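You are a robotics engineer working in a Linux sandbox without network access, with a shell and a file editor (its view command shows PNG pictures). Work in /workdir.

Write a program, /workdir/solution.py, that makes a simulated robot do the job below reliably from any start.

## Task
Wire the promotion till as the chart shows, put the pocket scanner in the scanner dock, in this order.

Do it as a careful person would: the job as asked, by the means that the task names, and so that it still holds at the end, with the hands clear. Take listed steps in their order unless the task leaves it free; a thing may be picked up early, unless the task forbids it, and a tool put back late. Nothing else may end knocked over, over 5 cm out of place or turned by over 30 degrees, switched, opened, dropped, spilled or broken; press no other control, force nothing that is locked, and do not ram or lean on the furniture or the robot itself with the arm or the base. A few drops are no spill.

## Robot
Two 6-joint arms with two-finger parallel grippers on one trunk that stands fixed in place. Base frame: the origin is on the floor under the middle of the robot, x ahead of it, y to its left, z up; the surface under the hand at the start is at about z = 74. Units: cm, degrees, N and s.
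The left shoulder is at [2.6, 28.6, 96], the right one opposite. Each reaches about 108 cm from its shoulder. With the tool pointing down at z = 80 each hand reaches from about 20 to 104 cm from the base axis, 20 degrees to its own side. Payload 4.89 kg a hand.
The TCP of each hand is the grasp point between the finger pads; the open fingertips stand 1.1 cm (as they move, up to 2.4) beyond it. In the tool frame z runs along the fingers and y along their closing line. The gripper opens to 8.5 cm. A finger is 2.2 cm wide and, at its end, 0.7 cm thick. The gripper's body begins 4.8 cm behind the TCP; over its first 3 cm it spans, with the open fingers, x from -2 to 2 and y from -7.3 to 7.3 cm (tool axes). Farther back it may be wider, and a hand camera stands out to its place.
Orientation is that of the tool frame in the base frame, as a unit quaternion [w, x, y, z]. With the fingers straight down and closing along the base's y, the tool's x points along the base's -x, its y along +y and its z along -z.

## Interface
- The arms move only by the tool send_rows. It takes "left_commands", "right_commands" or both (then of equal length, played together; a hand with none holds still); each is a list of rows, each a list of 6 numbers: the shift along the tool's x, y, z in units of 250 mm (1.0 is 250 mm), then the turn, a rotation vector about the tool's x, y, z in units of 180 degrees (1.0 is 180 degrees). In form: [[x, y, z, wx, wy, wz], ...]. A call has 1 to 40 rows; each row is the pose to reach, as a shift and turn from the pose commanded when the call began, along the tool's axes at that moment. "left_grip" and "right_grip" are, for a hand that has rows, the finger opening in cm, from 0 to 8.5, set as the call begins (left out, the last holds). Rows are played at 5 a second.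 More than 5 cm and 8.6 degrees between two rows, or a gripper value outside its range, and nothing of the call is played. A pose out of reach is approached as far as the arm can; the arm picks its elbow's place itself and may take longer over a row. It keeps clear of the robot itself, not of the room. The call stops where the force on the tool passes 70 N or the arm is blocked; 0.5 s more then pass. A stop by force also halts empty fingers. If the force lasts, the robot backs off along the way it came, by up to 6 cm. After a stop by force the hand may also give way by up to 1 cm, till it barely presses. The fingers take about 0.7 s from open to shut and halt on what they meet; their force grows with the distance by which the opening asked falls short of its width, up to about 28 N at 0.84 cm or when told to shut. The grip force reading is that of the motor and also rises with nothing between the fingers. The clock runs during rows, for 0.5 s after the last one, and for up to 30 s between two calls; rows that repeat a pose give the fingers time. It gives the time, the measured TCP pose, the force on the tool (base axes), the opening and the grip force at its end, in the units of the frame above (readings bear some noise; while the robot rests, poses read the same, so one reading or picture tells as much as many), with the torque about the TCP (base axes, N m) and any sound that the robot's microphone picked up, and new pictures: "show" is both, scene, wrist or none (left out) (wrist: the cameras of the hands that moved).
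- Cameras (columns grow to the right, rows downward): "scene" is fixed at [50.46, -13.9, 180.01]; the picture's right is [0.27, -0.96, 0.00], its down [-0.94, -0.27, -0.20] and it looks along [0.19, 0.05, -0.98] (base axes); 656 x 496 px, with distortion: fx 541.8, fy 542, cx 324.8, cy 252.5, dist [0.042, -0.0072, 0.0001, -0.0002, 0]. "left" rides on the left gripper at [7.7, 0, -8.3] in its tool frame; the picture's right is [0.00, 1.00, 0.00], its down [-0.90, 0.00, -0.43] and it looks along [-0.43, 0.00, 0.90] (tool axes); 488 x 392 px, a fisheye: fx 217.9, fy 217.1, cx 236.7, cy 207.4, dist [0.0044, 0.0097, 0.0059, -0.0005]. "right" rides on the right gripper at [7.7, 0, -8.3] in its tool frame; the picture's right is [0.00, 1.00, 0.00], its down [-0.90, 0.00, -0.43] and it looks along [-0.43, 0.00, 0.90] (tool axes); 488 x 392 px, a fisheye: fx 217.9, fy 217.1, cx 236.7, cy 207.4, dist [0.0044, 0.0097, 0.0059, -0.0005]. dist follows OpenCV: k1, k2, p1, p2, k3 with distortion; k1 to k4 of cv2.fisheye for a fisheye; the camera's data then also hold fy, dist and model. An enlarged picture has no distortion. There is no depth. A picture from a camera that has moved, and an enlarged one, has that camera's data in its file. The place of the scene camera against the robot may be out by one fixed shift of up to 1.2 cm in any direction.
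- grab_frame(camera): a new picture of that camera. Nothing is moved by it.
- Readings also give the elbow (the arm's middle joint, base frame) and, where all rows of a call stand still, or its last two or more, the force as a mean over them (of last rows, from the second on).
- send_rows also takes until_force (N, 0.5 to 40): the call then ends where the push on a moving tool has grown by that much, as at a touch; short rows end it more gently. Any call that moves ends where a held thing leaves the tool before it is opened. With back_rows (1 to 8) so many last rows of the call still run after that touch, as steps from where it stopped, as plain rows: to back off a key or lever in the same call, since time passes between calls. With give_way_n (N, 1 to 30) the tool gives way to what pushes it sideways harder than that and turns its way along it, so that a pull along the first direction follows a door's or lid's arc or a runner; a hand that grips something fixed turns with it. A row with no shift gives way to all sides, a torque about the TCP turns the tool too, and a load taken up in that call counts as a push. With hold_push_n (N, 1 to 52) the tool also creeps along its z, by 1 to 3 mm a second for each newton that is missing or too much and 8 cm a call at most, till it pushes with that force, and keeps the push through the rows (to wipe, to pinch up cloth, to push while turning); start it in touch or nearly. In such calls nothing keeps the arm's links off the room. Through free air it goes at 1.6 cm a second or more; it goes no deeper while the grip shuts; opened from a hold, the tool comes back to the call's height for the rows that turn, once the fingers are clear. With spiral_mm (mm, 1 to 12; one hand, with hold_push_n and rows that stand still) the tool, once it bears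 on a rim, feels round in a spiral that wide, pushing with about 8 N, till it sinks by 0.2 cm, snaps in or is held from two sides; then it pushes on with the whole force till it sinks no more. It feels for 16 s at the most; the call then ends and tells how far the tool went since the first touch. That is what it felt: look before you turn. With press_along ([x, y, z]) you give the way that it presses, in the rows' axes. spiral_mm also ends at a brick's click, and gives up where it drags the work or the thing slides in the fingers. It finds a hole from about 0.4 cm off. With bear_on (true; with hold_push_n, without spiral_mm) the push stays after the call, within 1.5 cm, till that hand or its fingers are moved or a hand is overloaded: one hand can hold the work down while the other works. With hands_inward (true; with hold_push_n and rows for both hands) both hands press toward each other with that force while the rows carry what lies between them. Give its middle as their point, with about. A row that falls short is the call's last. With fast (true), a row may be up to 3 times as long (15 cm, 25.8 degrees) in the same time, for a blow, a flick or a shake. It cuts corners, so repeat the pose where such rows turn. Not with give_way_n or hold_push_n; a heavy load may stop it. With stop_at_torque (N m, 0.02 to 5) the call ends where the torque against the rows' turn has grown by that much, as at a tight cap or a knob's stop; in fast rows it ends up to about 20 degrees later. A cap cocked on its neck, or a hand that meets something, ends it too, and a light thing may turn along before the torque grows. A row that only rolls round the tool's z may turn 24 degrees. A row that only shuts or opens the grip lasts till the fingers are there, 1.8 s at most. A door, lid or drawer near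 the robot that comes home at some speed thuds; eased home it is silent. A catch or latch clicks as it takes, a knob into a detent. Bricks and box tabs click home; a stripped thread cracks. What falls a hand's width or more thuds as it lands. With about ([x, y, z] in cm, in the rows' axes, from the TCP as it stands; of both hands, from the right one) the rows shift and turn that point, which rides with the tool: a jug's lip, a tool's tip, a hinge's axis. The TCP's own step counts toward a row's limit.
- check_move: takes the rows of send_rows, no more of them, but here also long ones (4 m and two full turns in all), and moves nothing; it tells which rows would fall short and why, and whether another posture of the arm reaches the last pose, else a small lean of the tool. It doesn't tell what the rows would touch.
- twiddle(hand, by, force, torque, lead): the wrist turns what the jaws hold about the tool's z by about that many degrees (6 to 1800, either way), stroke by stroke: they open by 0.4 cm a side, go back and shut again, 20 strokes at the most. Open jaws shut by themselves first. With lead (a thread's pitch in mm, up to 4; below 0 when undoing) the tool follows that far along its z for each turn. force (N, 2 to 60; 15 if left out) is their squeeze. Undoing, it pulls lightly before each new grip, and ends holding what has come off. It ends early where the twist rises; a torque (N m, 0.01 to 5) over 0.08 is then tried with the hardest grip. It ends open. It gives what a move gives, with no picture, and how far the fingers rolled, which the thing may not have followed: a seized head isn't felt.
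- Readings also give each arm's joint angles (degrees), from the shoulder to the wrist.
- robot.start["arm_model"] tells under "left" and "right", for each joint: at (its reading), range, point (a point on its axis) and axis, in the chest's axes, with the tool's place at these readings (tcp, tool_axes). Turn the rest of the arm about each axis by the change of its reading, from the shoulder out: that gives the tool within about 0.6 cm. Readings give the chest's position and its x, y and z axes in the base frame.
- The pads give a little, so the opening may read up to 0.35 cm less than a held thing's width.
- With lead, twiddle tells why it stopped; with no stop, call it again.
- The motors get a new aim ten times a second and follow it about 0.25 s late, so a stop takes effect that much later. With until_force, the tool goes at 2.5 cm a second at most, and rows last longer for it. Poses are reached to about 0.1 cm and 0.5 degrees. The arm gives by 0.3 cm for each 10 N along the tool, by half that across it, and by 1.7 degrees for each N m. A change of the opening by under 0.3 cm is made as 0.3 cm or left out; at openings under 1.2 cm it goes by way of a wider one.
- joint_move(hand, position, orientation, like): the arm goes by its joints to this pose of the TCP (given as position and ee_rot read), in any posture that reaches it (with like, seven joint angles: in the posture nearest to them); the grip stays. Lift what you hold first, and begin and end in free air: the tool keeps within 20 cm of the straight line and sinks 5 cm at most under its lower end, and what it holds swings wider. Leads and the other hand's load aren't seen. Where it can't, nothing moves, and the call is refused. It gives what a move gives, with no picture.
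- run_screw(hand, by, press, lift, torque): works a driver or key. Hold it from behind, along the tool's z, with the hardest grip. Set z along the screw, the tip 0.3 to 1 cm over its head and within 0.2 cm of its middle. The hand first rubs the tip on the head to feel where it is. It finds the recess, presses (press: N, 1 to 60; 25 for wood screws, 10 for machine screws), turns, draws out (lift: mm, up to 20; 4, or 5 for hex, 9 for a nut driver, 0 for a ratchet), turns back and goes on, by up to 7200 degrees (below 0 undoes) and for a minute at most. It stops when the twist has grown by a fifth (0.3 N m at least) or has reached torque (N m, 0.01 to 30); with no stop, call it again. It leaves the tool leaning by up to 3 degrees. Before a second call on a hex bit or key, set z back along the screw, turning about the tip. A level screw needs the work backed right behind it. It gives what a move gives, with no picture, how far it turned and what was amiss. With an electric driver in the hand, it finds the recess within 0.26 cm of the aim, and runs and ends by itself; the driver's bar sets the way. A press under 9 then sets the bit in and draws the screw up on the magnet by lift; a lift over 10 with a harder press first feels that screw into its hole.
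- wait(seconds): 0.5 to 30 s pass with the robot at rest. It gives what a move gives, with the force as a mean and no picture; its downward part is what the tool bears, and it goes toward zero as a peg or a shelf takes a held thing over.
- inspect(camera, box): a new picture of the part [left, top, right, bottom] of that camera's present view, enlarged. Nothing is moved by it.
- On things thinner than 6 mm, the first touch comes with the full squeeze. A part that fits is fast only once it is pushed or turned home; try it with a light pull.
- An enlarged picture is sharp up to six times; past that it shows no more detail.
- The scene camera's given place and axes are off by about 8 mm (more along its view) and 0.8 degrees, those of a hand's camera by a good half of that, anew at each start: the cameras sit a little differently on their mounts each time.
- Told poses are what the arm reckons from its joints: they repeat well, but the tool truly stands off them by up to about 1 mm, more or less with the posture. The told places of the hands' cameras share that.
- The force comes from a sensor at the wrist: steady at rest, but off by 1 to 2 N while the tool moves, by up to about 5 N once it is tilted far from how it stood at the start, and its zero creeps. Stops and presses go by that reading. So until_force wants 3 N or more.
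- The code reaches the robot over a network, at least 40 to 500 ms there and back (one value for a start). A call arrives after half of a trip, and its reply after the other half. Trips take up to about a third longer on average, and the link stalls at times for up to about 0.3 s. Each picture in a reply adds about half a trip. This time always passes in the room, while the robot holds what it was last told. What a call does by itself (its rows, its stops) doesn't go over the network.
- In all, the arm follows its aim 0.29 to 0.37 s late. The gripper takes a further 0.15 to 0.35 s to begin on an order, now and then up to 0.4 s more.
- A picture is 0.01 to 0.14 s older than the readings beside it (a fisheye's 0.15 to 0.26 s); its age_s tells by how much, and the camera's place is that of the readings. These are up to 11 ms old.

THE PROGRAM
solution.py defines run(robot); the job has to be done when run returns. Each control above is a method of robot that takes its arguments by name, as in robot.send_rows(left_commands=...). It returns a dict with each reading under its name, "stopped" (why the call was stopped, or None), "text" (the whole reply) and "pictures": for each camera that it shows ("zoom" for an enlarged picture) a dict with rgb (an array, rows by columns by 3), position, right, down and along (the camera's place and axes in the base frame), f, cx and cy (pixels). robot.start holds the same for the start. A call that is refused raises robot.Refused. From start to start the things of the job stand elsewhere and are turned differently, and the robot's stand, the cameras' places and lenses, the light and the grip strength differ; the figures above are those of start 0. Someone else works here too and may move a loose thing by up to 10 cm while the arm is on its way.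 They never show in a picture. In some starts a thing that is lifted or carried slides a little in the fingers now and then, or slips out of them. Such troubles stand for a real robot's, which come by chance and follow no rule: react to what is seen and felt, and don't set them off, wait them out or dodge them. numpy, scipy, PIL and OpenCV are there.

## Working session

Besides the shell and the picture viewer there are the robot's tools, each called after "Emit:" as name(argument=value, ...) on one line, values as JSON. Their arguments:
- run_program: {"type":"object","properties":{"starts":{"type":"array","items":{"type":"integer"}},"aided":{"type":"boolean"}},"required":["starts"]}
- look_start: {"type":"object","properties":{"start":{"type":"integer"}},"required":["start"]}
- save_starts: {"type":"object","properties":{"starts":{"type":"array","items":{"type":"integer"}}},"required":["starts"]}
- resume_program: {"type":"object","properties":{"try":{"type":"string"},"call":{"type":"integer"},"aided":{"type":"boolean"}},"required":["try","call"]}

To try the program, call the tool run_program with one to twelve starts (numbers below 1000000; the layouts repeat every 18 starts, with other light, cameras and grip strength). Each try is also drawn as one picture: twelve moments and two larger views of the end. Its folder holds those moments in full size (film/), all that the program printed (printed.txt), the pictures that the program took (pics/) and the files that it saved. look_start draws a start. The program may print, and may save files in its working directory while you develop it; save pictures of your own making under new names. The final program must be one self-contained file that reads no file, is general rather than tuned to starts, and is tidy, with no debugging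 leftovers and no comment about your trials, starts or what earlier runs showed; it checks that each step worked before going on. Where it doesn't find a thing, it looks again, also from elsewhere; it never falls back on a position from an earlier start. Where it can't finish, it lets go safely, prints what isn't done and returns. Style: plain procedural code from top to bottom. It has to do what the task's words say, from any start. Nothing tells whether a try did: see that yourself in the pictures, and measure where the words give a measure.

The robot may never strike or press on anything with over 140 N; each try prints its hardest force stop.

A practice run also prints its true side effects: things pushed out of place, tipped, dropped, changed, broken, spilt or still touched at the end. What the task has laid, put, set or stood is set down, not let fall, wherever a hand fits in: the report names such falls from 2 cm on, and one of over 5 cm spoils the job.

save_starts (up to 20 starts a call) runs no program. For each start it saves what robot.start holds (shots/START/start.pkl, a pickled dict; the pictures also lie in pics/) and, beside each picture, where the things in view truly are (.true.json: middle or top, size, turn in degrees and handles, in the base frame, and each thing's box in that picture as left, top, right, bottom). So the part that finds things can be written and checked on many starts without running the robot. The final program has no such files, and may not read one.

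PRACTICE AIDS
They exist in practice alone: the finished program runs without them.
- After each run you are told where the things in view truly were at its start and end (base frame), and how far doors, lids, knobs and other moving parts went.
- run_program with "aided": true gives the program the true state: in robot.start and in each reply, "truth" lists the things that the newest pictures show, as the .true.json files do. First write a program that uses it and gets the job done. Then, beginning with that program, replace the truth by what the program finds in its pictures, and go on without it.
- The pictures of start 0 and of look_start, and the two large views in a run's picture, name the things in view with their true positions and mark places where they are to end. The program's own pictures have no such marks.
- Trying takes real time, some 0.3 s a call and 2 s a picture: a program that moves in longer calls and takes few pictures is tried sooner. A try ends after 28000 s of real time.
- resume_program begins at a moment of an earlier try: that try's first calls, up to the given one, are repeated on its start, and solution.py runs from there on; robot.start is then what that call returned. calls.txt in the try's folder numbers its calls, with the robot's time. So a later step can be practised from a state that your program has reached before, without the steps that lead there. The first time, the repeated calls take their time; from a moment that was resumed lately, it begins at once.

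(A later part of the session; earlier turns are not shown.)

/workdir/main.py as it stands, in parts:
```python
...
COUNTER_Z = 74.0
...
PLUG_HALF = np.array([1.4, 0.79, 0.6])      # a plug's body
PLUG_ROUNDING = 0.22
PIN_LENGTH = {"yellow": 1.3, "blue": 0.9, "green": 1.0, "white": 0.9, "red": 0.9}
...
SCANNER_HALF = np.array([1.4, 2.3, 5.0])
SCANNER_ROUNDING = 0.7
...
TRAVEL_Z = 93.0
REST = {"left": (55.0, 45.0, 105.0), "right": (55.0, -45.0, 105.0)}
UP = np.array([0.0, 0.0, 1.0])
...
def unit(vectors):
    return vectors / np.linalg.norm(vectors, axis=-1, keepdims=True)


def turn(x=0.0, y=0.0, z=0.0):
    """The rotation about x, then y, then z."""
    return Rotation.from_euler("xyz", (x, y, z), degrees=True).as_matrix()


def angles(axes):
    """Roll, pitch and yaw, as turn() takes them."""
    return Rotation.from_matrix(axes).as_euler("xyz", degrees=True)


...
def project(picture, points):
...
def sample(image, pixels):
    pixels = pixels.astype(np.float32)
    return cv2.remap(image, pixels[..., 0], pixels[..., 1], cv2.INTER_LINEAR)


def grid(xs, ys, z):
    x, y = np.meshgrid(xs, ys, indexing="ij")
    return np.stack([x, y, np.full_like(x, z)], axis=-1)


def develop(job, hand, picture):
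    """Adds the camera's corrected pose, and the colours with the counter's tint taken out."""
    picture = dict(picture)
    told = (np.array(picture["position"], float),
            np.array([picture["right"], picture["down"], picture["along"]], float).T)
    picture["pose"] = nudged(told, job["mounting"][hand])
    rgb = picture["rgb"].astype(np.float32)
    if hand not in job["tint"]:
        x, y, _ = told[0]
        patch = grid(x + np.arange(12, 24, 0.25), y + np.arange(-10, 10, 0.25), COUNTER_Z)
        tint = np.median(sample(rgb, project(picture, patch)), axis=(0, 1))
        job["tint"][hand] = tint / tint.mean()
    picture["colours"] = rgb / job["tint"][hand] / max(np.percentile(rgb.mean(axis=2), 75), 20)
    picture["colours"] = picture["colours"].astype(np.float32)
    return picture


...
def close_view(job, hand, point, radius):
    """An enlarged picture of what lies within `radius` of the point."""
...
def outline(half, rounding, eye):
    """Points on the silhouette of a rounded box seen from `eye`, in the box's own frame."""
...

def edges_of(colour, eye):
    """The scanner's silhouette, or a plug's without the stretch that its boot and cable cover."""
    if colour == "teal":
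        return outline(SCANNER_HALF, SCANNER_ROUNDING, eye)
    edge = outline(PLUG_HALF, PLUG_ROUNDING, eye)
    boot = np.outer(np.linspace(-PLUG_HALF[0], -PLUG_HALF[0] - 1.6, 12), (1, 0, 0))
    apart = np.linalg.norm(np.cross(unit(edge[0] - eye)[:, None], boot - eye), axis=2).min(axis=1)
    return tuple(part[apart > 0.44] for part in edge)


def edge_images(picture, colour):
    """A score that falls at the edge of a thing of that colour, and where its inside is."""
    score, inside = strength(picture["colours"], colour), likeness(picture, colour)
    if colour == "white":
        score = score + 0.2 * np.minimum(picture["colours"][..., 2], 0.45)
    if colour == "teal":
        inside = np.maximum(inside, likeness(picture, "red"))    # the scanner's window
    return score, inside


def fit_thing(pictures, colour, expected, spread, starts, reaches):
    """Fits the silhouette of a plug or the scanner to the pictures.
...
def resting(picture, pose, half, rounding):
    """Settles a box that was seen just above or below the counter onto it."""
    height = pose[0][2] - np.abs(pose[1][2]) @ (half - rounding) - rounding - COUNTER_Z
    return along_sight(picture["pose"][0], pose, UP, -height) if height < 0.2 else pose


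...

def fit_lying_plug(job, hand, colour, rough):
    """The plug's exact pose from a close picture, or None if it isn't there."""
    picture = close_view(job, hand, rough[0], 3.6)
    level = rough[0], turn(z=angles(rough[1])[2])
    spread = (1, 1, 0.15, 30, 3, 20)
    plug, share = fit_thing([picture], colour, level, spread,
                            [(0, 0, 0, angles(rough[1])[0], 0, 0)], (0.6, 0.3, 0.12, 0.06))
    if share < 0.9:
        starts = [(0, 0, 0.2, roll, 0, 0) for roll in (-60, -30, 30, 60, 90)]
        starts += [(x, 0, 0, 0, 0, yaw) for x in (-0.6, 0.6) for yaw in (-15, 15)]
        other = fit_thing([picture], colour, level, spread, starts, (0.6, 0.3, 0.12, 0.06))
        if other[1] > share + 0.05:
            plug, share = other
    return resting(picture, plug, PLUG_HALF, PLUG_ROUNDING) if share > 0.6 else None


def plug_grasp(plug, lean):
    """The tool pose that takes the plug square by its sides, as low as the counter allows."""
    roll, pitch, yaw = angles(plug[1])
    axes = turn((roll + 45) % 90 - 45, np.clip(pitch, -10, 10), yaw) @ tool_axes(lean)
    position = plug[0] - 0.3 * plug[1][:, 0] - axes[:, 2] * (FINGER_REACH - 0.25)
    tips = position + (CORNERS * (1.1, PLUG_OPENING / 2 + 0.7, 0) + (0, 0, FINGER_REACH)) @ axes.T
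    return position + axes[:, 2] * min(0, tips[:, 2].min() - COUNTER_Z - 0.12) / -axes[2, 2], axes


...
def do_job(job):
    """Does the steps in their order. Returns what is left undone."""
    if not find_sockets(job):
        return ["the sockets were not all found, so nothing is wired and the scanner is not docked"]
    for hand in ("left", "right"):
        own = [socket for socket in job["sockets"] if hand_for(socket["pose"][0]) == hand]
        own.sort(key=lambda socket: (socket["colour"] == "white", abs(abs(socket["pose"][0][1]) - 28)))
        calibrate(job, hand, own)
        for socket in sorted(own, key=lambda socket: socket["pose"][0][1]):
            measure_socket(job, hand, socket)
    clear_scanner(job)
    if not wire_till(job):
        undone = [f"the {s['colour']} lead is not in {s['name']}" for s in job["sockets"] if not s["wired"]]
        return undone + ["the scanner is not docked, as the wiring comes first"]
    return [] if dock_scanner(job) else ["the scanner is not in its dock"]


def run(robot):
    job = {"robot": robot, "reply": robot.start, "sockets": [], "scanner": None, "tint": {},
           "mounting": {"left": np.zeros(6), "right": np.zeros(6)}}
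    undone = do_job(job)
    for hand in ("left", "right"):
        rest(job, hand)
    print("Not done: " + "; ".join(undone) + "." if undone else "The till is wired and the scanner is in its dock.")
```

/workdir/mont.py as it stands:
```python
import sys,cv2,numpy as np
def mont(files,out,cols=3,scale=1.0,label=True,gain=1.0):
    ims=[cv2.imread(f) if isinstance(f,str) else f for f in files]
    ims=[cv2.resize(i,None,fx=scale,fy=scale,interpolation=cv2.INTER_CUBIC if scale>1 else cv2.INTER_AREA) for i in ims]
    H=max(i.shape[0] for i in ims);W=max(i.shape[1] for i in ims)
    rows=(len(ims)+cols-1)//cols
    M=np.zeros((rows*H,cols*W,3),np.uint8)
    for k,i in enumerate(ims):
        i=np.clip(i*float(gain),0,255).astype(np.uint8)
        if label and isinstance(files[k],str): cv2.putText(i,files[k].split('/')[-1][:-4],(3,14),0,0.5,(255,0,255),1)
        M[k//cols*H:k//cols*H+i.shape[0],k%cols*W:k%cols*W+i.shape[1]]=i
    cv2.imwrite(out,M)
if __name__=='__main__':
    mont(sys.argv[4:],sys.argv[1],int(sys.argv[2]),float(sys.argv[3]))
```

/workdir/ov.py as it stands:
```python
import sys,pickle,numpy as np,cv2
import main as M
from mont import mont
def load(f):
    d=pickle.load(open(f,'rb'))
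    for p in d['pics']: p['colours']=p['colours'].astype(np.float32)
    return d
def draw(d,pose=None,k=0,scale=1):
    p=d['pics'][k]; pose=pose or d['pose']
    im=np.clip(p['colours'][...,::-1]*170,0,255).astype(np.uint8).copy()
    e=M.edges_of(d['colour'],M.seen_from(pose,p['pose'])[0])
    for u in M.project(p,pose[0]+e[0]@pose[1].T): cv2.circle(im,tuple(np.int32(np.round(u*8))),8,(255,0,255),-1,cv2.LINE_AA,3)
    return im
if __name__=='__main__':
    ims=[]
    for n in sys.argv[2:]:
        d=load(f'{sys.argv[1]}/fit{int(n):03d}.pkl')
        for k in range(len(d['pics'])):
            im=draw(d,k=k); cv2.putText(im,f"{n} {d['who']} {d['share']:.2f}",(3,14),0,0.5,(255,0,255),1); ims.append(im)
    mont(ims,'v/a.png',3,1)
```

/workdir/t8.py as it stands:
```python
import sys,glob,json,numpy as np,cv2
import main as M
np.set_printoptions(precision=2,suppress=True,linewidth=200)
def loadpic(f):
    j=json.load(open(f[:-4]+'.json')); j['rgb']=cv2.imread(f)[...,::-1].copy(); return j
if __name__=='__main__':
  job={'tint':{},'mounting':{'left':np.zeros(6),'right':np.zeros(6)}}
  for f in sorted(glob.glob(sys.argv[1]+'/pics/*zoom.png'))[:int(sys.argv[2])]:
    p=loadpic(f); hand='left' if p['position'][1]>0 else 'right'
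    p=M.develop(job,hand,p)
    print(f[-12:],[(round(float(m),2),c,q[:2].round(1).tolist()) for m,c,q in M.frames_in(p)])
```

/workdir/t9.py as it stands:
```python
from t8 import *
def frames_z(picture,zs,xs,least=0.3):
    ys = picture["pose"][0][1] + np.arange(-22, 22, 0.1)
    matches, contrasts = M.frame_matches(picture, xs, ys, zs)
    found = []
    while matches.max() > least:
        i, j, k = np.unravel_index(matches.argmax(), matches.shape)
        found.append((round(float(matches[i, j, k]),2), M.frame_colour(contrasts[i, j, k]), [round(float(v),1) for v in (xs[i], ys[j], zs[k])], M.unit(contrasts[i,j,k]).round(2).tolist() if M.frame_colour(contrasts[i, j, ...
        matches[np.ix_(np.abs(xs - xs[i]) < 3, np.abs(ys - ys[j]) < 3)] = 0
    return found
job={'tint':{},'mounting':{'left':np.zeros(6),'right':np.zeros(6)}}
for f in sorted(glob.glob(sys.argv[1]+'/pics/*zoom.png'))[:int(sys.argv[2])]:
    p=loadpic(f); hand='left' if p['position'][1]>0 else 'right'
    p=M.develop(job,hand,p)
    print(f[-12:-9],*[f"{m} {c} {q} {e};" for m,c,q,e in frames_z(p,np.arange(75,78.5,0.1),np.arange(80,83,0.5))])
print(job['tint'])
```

View /workdir/v/a.png

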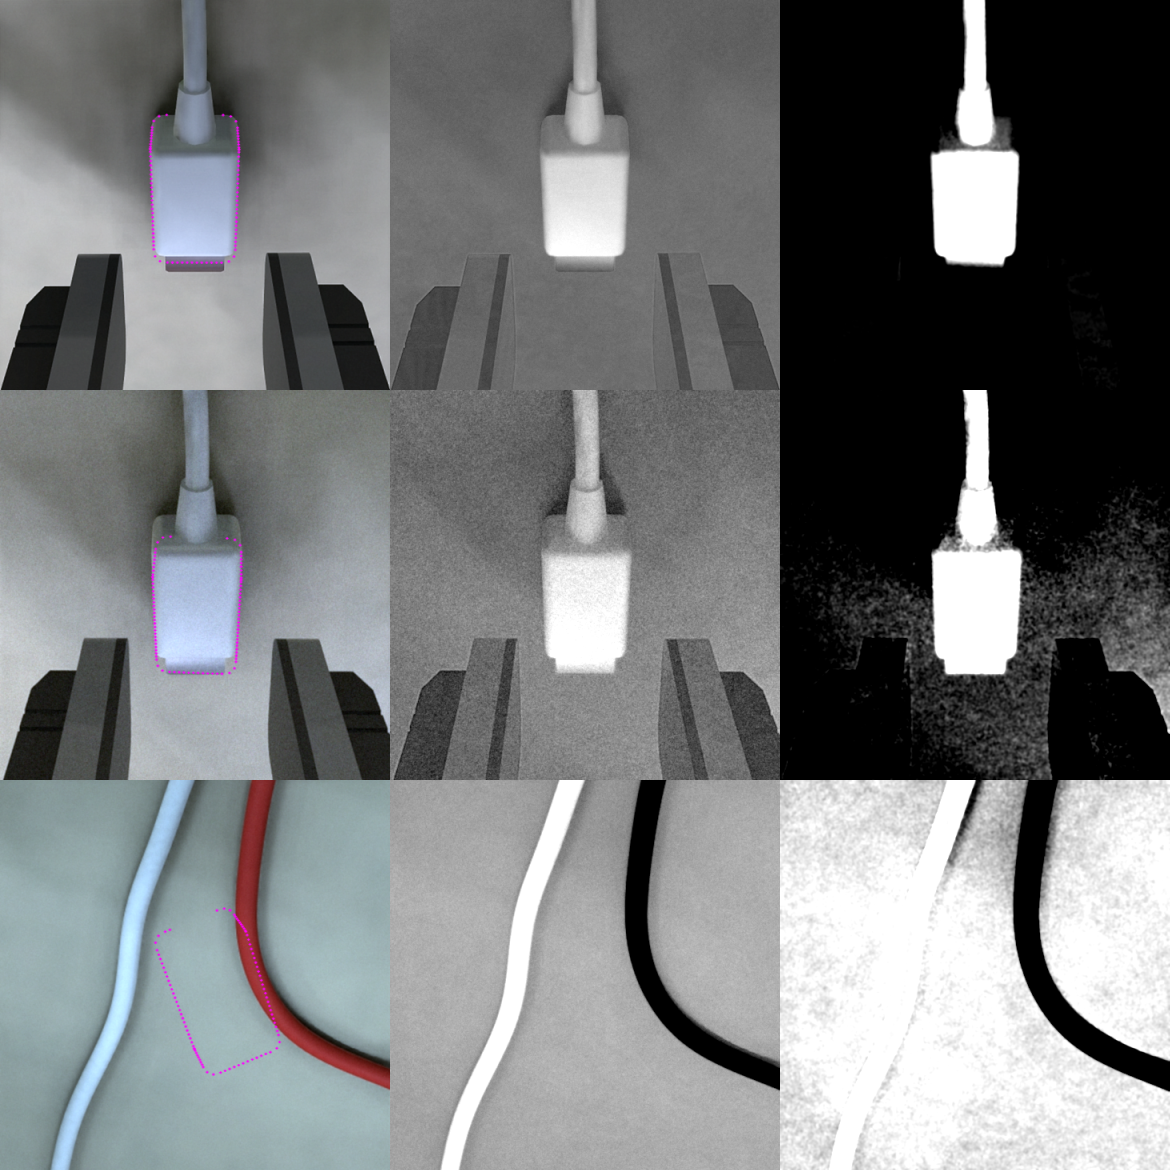

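```bash
cd /workdir && cat > t11.py <<'EOF'
from t8 import *
for run in sys.argv[1:]:
  rows={'left':[],'right':[]}
  for f in sorted(glob.glob(run+'/pics/*.png'))[3:]:
    if 'scene' in f: continue
    p=loadpic(f); p['pose']=(np.array(p['position']),np.array([p['right'],p['down'],p['along']]).T)
    g=M.grid(np.arange(60,79,0.2),np.arange(-40,60,0.2),74.0); px=M.project(p,g); H,W=p['rgb'].shape[:2]
    ok=np.all((px>0)&(px<(W-1,H-1)),-1)&((g-p['pose'][0])@p['pose'][1][:,2]>0)
    if ok.sum()<300: continue
    c=M.sample(p['rgb'].astype(np.float32),px)[ok]; t=np.median(c/c.mean(1,keepdims=True).clip(1),axis=0)
    print(f.split('/')[-1][:5],round(p['position'][1]),t.round(2),end=' | ') if int(f.split('/')[-1][:3])<20 or 300<int(f.split('/')[-1][:3])<365 else 0
  print()
EOF
python3 t11.py runs/011_start8; python3 mont.py v/a.png 3 1 runs/011_start8/pics/004_zoom.png runs/011_start8/pics/344_right.png runs/011_start8/pics/346_right.png
```

```text
003_z -2 [1.13 1.04 0.84] | 006_z -20 [1.12 1.03 0.84] | 008_z -38 [1.13 1.04 0.84] | 011_z 12 [1.12 1.04 0.84] | 013_z 32 [1.13 1.04 0.83] | 016_z 52 [1.12 1.04 0.83] | 301_z 54 [1.13 1.05 0.82] | 317_l 13 [1.11 1.04 0.85] | 321_z 14 [1.12 1.04 0.84] | 324_z 14 [1.12 1.05 0.83] | 331_z 13 [1.12 1.05 0.82] | 344_r -24 [1.12 1.04 0.84] | 346_r -12 [1.12 1.04 0.84] | 348_r -36 [1.12 1.04 0.84] | 350_r -24 [1.12 1.04 0.85] | 352_r -19 [1.12 1.04 0.84] | 355_l 9 [1.11 1.04 0.85] | 363_r -24 [1.12 1.04 0.84] | [ WARN:0@0.009] global loadsave.cpp:275 findDecoder imread_('runs/011_start8/pics/004_zoom.png'): can't open/read file: check file path/integrity
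Traceback (most recent call last):
  File "/workdir/mont.py", line 14, in <module>
    mont(sys.argv[4:],sys.argv[1],int(sys.argv[2]),float(sys.argv[3]))
    ~~~~^^^^^^^^^^^^^^^^^^^^^^^^^^^^^^^^^^^^^^^^^^^^^^^^^^^^^^^^^^^^^^
  File "/workdir/mont.py", line 4, in mont
    ims=[cv2.resize(i,None,fx=scale,fy=scale,interpolation=cv2.INTER_CUBIC if scale>1 else cv2.INTER_AREA) for i in ims]
         ~~~~~~~~~~^^^^^^^^^^^^^^^^^^^^^^^^^^^^^^^^^^^^^^^^^^^^^^^^^^^^^^^^^^^^^^^^^^^^^^^^^^^^^^^^^^^^^^^
cv2.error: OpenCV(4.12.0) /io/opencv/modules/imgproc/src/resize.cpp:4208: error: (-215:Assertion failed) !ssize.empty() in function 'resize'
```

View /workdir/v/a.png

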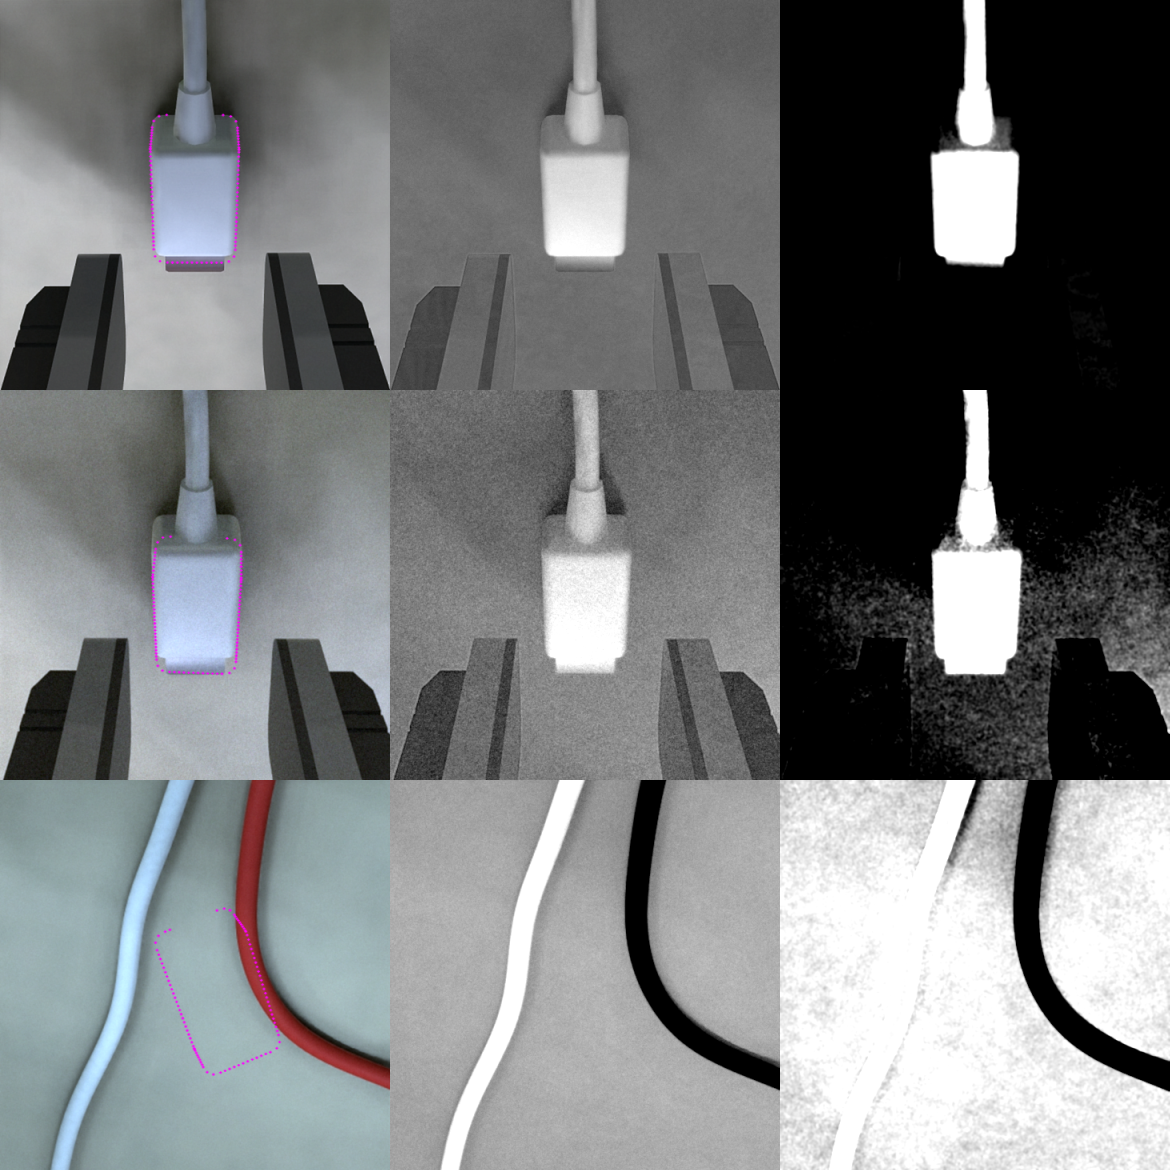

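```bash
cd /workdir && python3 - <<'EOF'
s=open('main.py').read()
def rep(a,b):
    global s
    assert s.count(a)==1,(s.count(a),a)
    s=s.replace(a,b)
rep('''    if hand not in job["tint"]:
        x, y, _ = told[0]
        patch = grid(x + np.arange(12, 24, 0.25), y + np.arange(-10, 10, 0.25), COUNTER_Z)
        tint = np.median(sample(rgb, project(picture, patch)), axis=(0, 1))
        job["tint"][hand] = tint / tint.mean()
    picture["colours"] = rgb / job["tint"][hand] / max(np.percentile(rgb.mean(axis=2), 75), 20)
    picture["colours"] = picture["colours"].astype(np.float32)
    return picture
''','''    strip = sample(rgb, project(picture, grid(np.arange(68, 79, 0.5), np.arange(-35, 60, 0.5), COUNTER_Z)))
    strip = strip[strip.min(axis=2) > 0]
    if len(strip) > 600:
        job["tints"][hand].append(np.median(strip / strip.mean(axis=1, keepdims=True), axis=0))
    tint = np.median(job["tints"][hand] or [np.ones(3)], axis=0)
    picture["colours"] = np.float32(rgb / tint / max(np.percentile(rgb.mean(axis=2), 75), 20))
    return picture
''')
rep('''"scanner": None, "tint": {},
           "mounting": {"left": np.zeros(6), "right": np.zeros(6)}}
''','''"scanner": None,
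           "tints": {hand: [] for hand in HANDS}, "mounting": {hand: np.zeros(6) for hand in HANDS}}
    for hand in HANDS:
        develop(job, hand, robot.start["pictures"][hand])
''')
s=s.replace('for hand in ("left", "right"):','for hand in HANDS:')
rep('REST = {','HANDS = ("left", "right")\nREST = {')
open('main.py','w').write(s)
EOF
sed -i "s/job={'tint':{},/job={'tints':{'left':[],'right':[]},/" t8.py t9.py
cat > t12.py <<'EOF'
import glob,sys,numpy as np,pickle,os
import main as M
from ov import load,draw
from mont import mont
np.set_printoptions(precision=2,suppress=True,linewidth=200)
colour=sys.argv[1]
fs=[]
for f in sorted(glob.glob('runs/0[01][901]_*/printed.txt')):
    for l in open(f):
        if 'fit_lying_plug '+colour in l and ' n1 ' in l: fs.append(f[:-11]+l.split()[1]+'.pkl')
E=[];ims=[]
for f in fs:
    d=load(f); t=d['truth']
    if np.linalg.norm(d['expected'][0]-t['centre'])>3 or '011_start8' in f: continue
    M.close_view=lambda *a: d['pics'][0]
    sh=[]
    _f=M.fit_thing
    def ff(*a,**k):
        r=_f(*a,**k); sh.append(round(r[1],2)); return r
    M.fit_thing=ff
    p=M.fit_lying_plug(None,None,colour,(d['expected'][0],d['expected'][1]@M.turn(x=d['starts'][0][3])))
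    M.fit_thing=_f
    if p is None: print(f,'NONE',sh); continue
    e=(p[0]+p[1][:,0]*(M.PIN_LENGTH[colour]-1)/2-t['centre'])@M.turn(z=M.angles(p[1])[2]); a=M.angles(p[1])
    E.append([*e,a[0],a[1]+0*(t['tilt']-90),max(sh)])
    if np.abs(e).max()>0.25 or abs(a[1])>3 or max(sh)<0.85: print(f[5:],e,a,sh,t['tilt'],t['foot_top_z']); ims.append(draw(d,p))
E=np.array(E); print(len(E),'mean',E.mean(0),'sd',E.std(0))
if ims: mont(ims[:8],'v/a.png',4,0.7)
EOF
python3 t12.py white
```

```text
009_start4/fit083.pkl [-0.26  0.05  0.03] [-0.15  1.33  5.91] [np.float64(0.99)] 90 [74.0, 75.2]
009_start4/fit089.pkl [-0.26  0.08  0.03] [-0.13  1.52  6.44] [np.float64(0.98)] 90 [74.0, 75.2]
011_start10/fit030.pkl [ 0.02 -0.    0.  ] [ -0.15   0.1  -17.03] [np.float64(0.81), np.float64(0.81)] 90 [74.0, 75.2]
011_start11/fit033.pkl [-0.13 -0.06  0.01] [ -0.47   0.28 -37.03] [np.float64(0.83), np.float64(0.78)] 90 [74.0, 75.2]
011_start11/fit035.pkl [ 0.23 -0.02  0.07] [  2.28   2.   -36.86] [np.float64(0.74), np.float64(0.77)] 90 [74.0, 75.2]
011_start5/fit033.pkl [0.05 0.01 0.02] [ -0.09  -1.   -42.68] [np.float64(0.77), np.float64(0.83)] 90 [74.0, 75.2]
011_start5/fit035.pkl [-0.05  0.01  0.13] [  0.32  -6.51 -42.78] [np.float64(0.83), np.float64(0.84)] 90 [74.0, 75.2]
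124 mean [-0.04  0.    0.03 -0.06  1.03  0.97] sd [0.11 0.09 0.02 0.48 0.97 0.04]
```

```bash
cd /workdir && python3 - <<'EOF'
s=open('main.py').read()
def rep(a,b):
    global s
    assert s.count(a)==1,(s.count(a),a)
    s=s.replace(a,b)
a=s.index('def edges_of('); b=s.index('def edge_images(')
s=s[:a]+'''def edges_of(colour, eye):
    """The scanner's silhouette, or a plug's without the stretch that its boot and cable cover."""
    if colour == "teal":
        return outline(SCANNER_HALF, SCANNER_ROUNDING, eye)
    edge = outline(PLUG_HALF, PLUG_ROUNDING, eye)
    points = edge[0]
    boot = np.outer(np.linspace(-PLUG_HALF[0], -PLUG_HALF[0] - 1.6, 12), (1, 0, 0))
    clear = np.linalg.norm(np.cross(unit(points - eye)[:, None], boot - eye), axis=2).min(axis=1) > 0.44
    if colour == "white":    # its pin may look as white as its body
        clear &= (points[:, 0] < PLUG_HALF[0] - 0.3) | (np.abs(points[:, 1]) > 0.56)
    return tuple(part[clear] for part in edge)


'''+s[b:]
a=s.index('def fit_lying_plug('); b=s.index('def plug_grasp(')
s=s[:a]+'''def fit_lying_plug(job, hand, colour, rough):
    """The plug's exact pose from a close picture, or None if it isn't there."""
    picture = close_view(job, hand, rough[0], 3.6)
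    roll, _, yaw = angles(rough[1])
    level = rough[0], turn(z=yaw)
    spread, reaches = (1, 1, 0.15, 30, 3, 20), (0.6, 0.3, 0.12, 0.06)
    plug, share = fit_thing([picture], colour, level, spread, [(0, 0, 0, roll, 0, 0)], reaches)
    if share < 0.9:
        starts = [(0, 0, 0.2, roll, 0, 0) for roll in (-60, -30, 30, 60, 90)]
        starts += [(x, 0, 0, 0, 0, yaw) for x in (-0.6, 0.6) for yaw in (-15, 15)]
        other = fit_thing([picture], colour, level, spread, starts, reaches)
        if other[1] > share + 0.05:
            plug, share = other
    # An inner edge is easily taken for an end, so the ends are sought once more from nearby.
    roll, _, yaw = angles(plug[1])
    other = fit_thing([picture], colour, (plug[0], turn(z=yaw)), spread,
                      [(x, 0, 0, roll, 0, 0) for x in np.arange(-0.8, 0.5, 0.2)], (0.1, 0.06, 0.06))
    if other[1] > share + 0.02:
        plug, share = other
    return resting(picture, plug, PLUG_HALF, PLUG_ROUNDING) if share > 0.6 else None


'''+s[b:]
open('main.py','w').write(s)
EOF
sed -i 's/sh.append(round(r\[1\],2))/sh.append(round(float(r[1]),2))/' t12.py; python3 t12.py white
```

```text
009_start4/fit083.pkl [-0.26  0.05  0.03] [-0.19  1.38  5.91] [1.0, 1.0] 90 [74.0, 75.2]
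009_start4/fit089.pkl [-0.26  0.08  0.03] [-0.16  1.49  6.43] [0.99, 0.99] 90 [74.0, 75.2]
011_start10/fit030.pkl [ 0.15 -0.01  0.09] [ -2.1    3.24 -17.03] [0.73, 0.79, 0.81] 90 [74.0, 75.2]
011_start6/fit035.pkl [-0.25 -0.07  0.02] [-0.11  0.98  5.28] [0.97, 0.97] 90 [74.0, 75.2]
124 mean [-0.04  0.    0.03 -0.1   1.16  0.98] sd [0.11 0.09 0.02 0.73 0.65 0.03]
```

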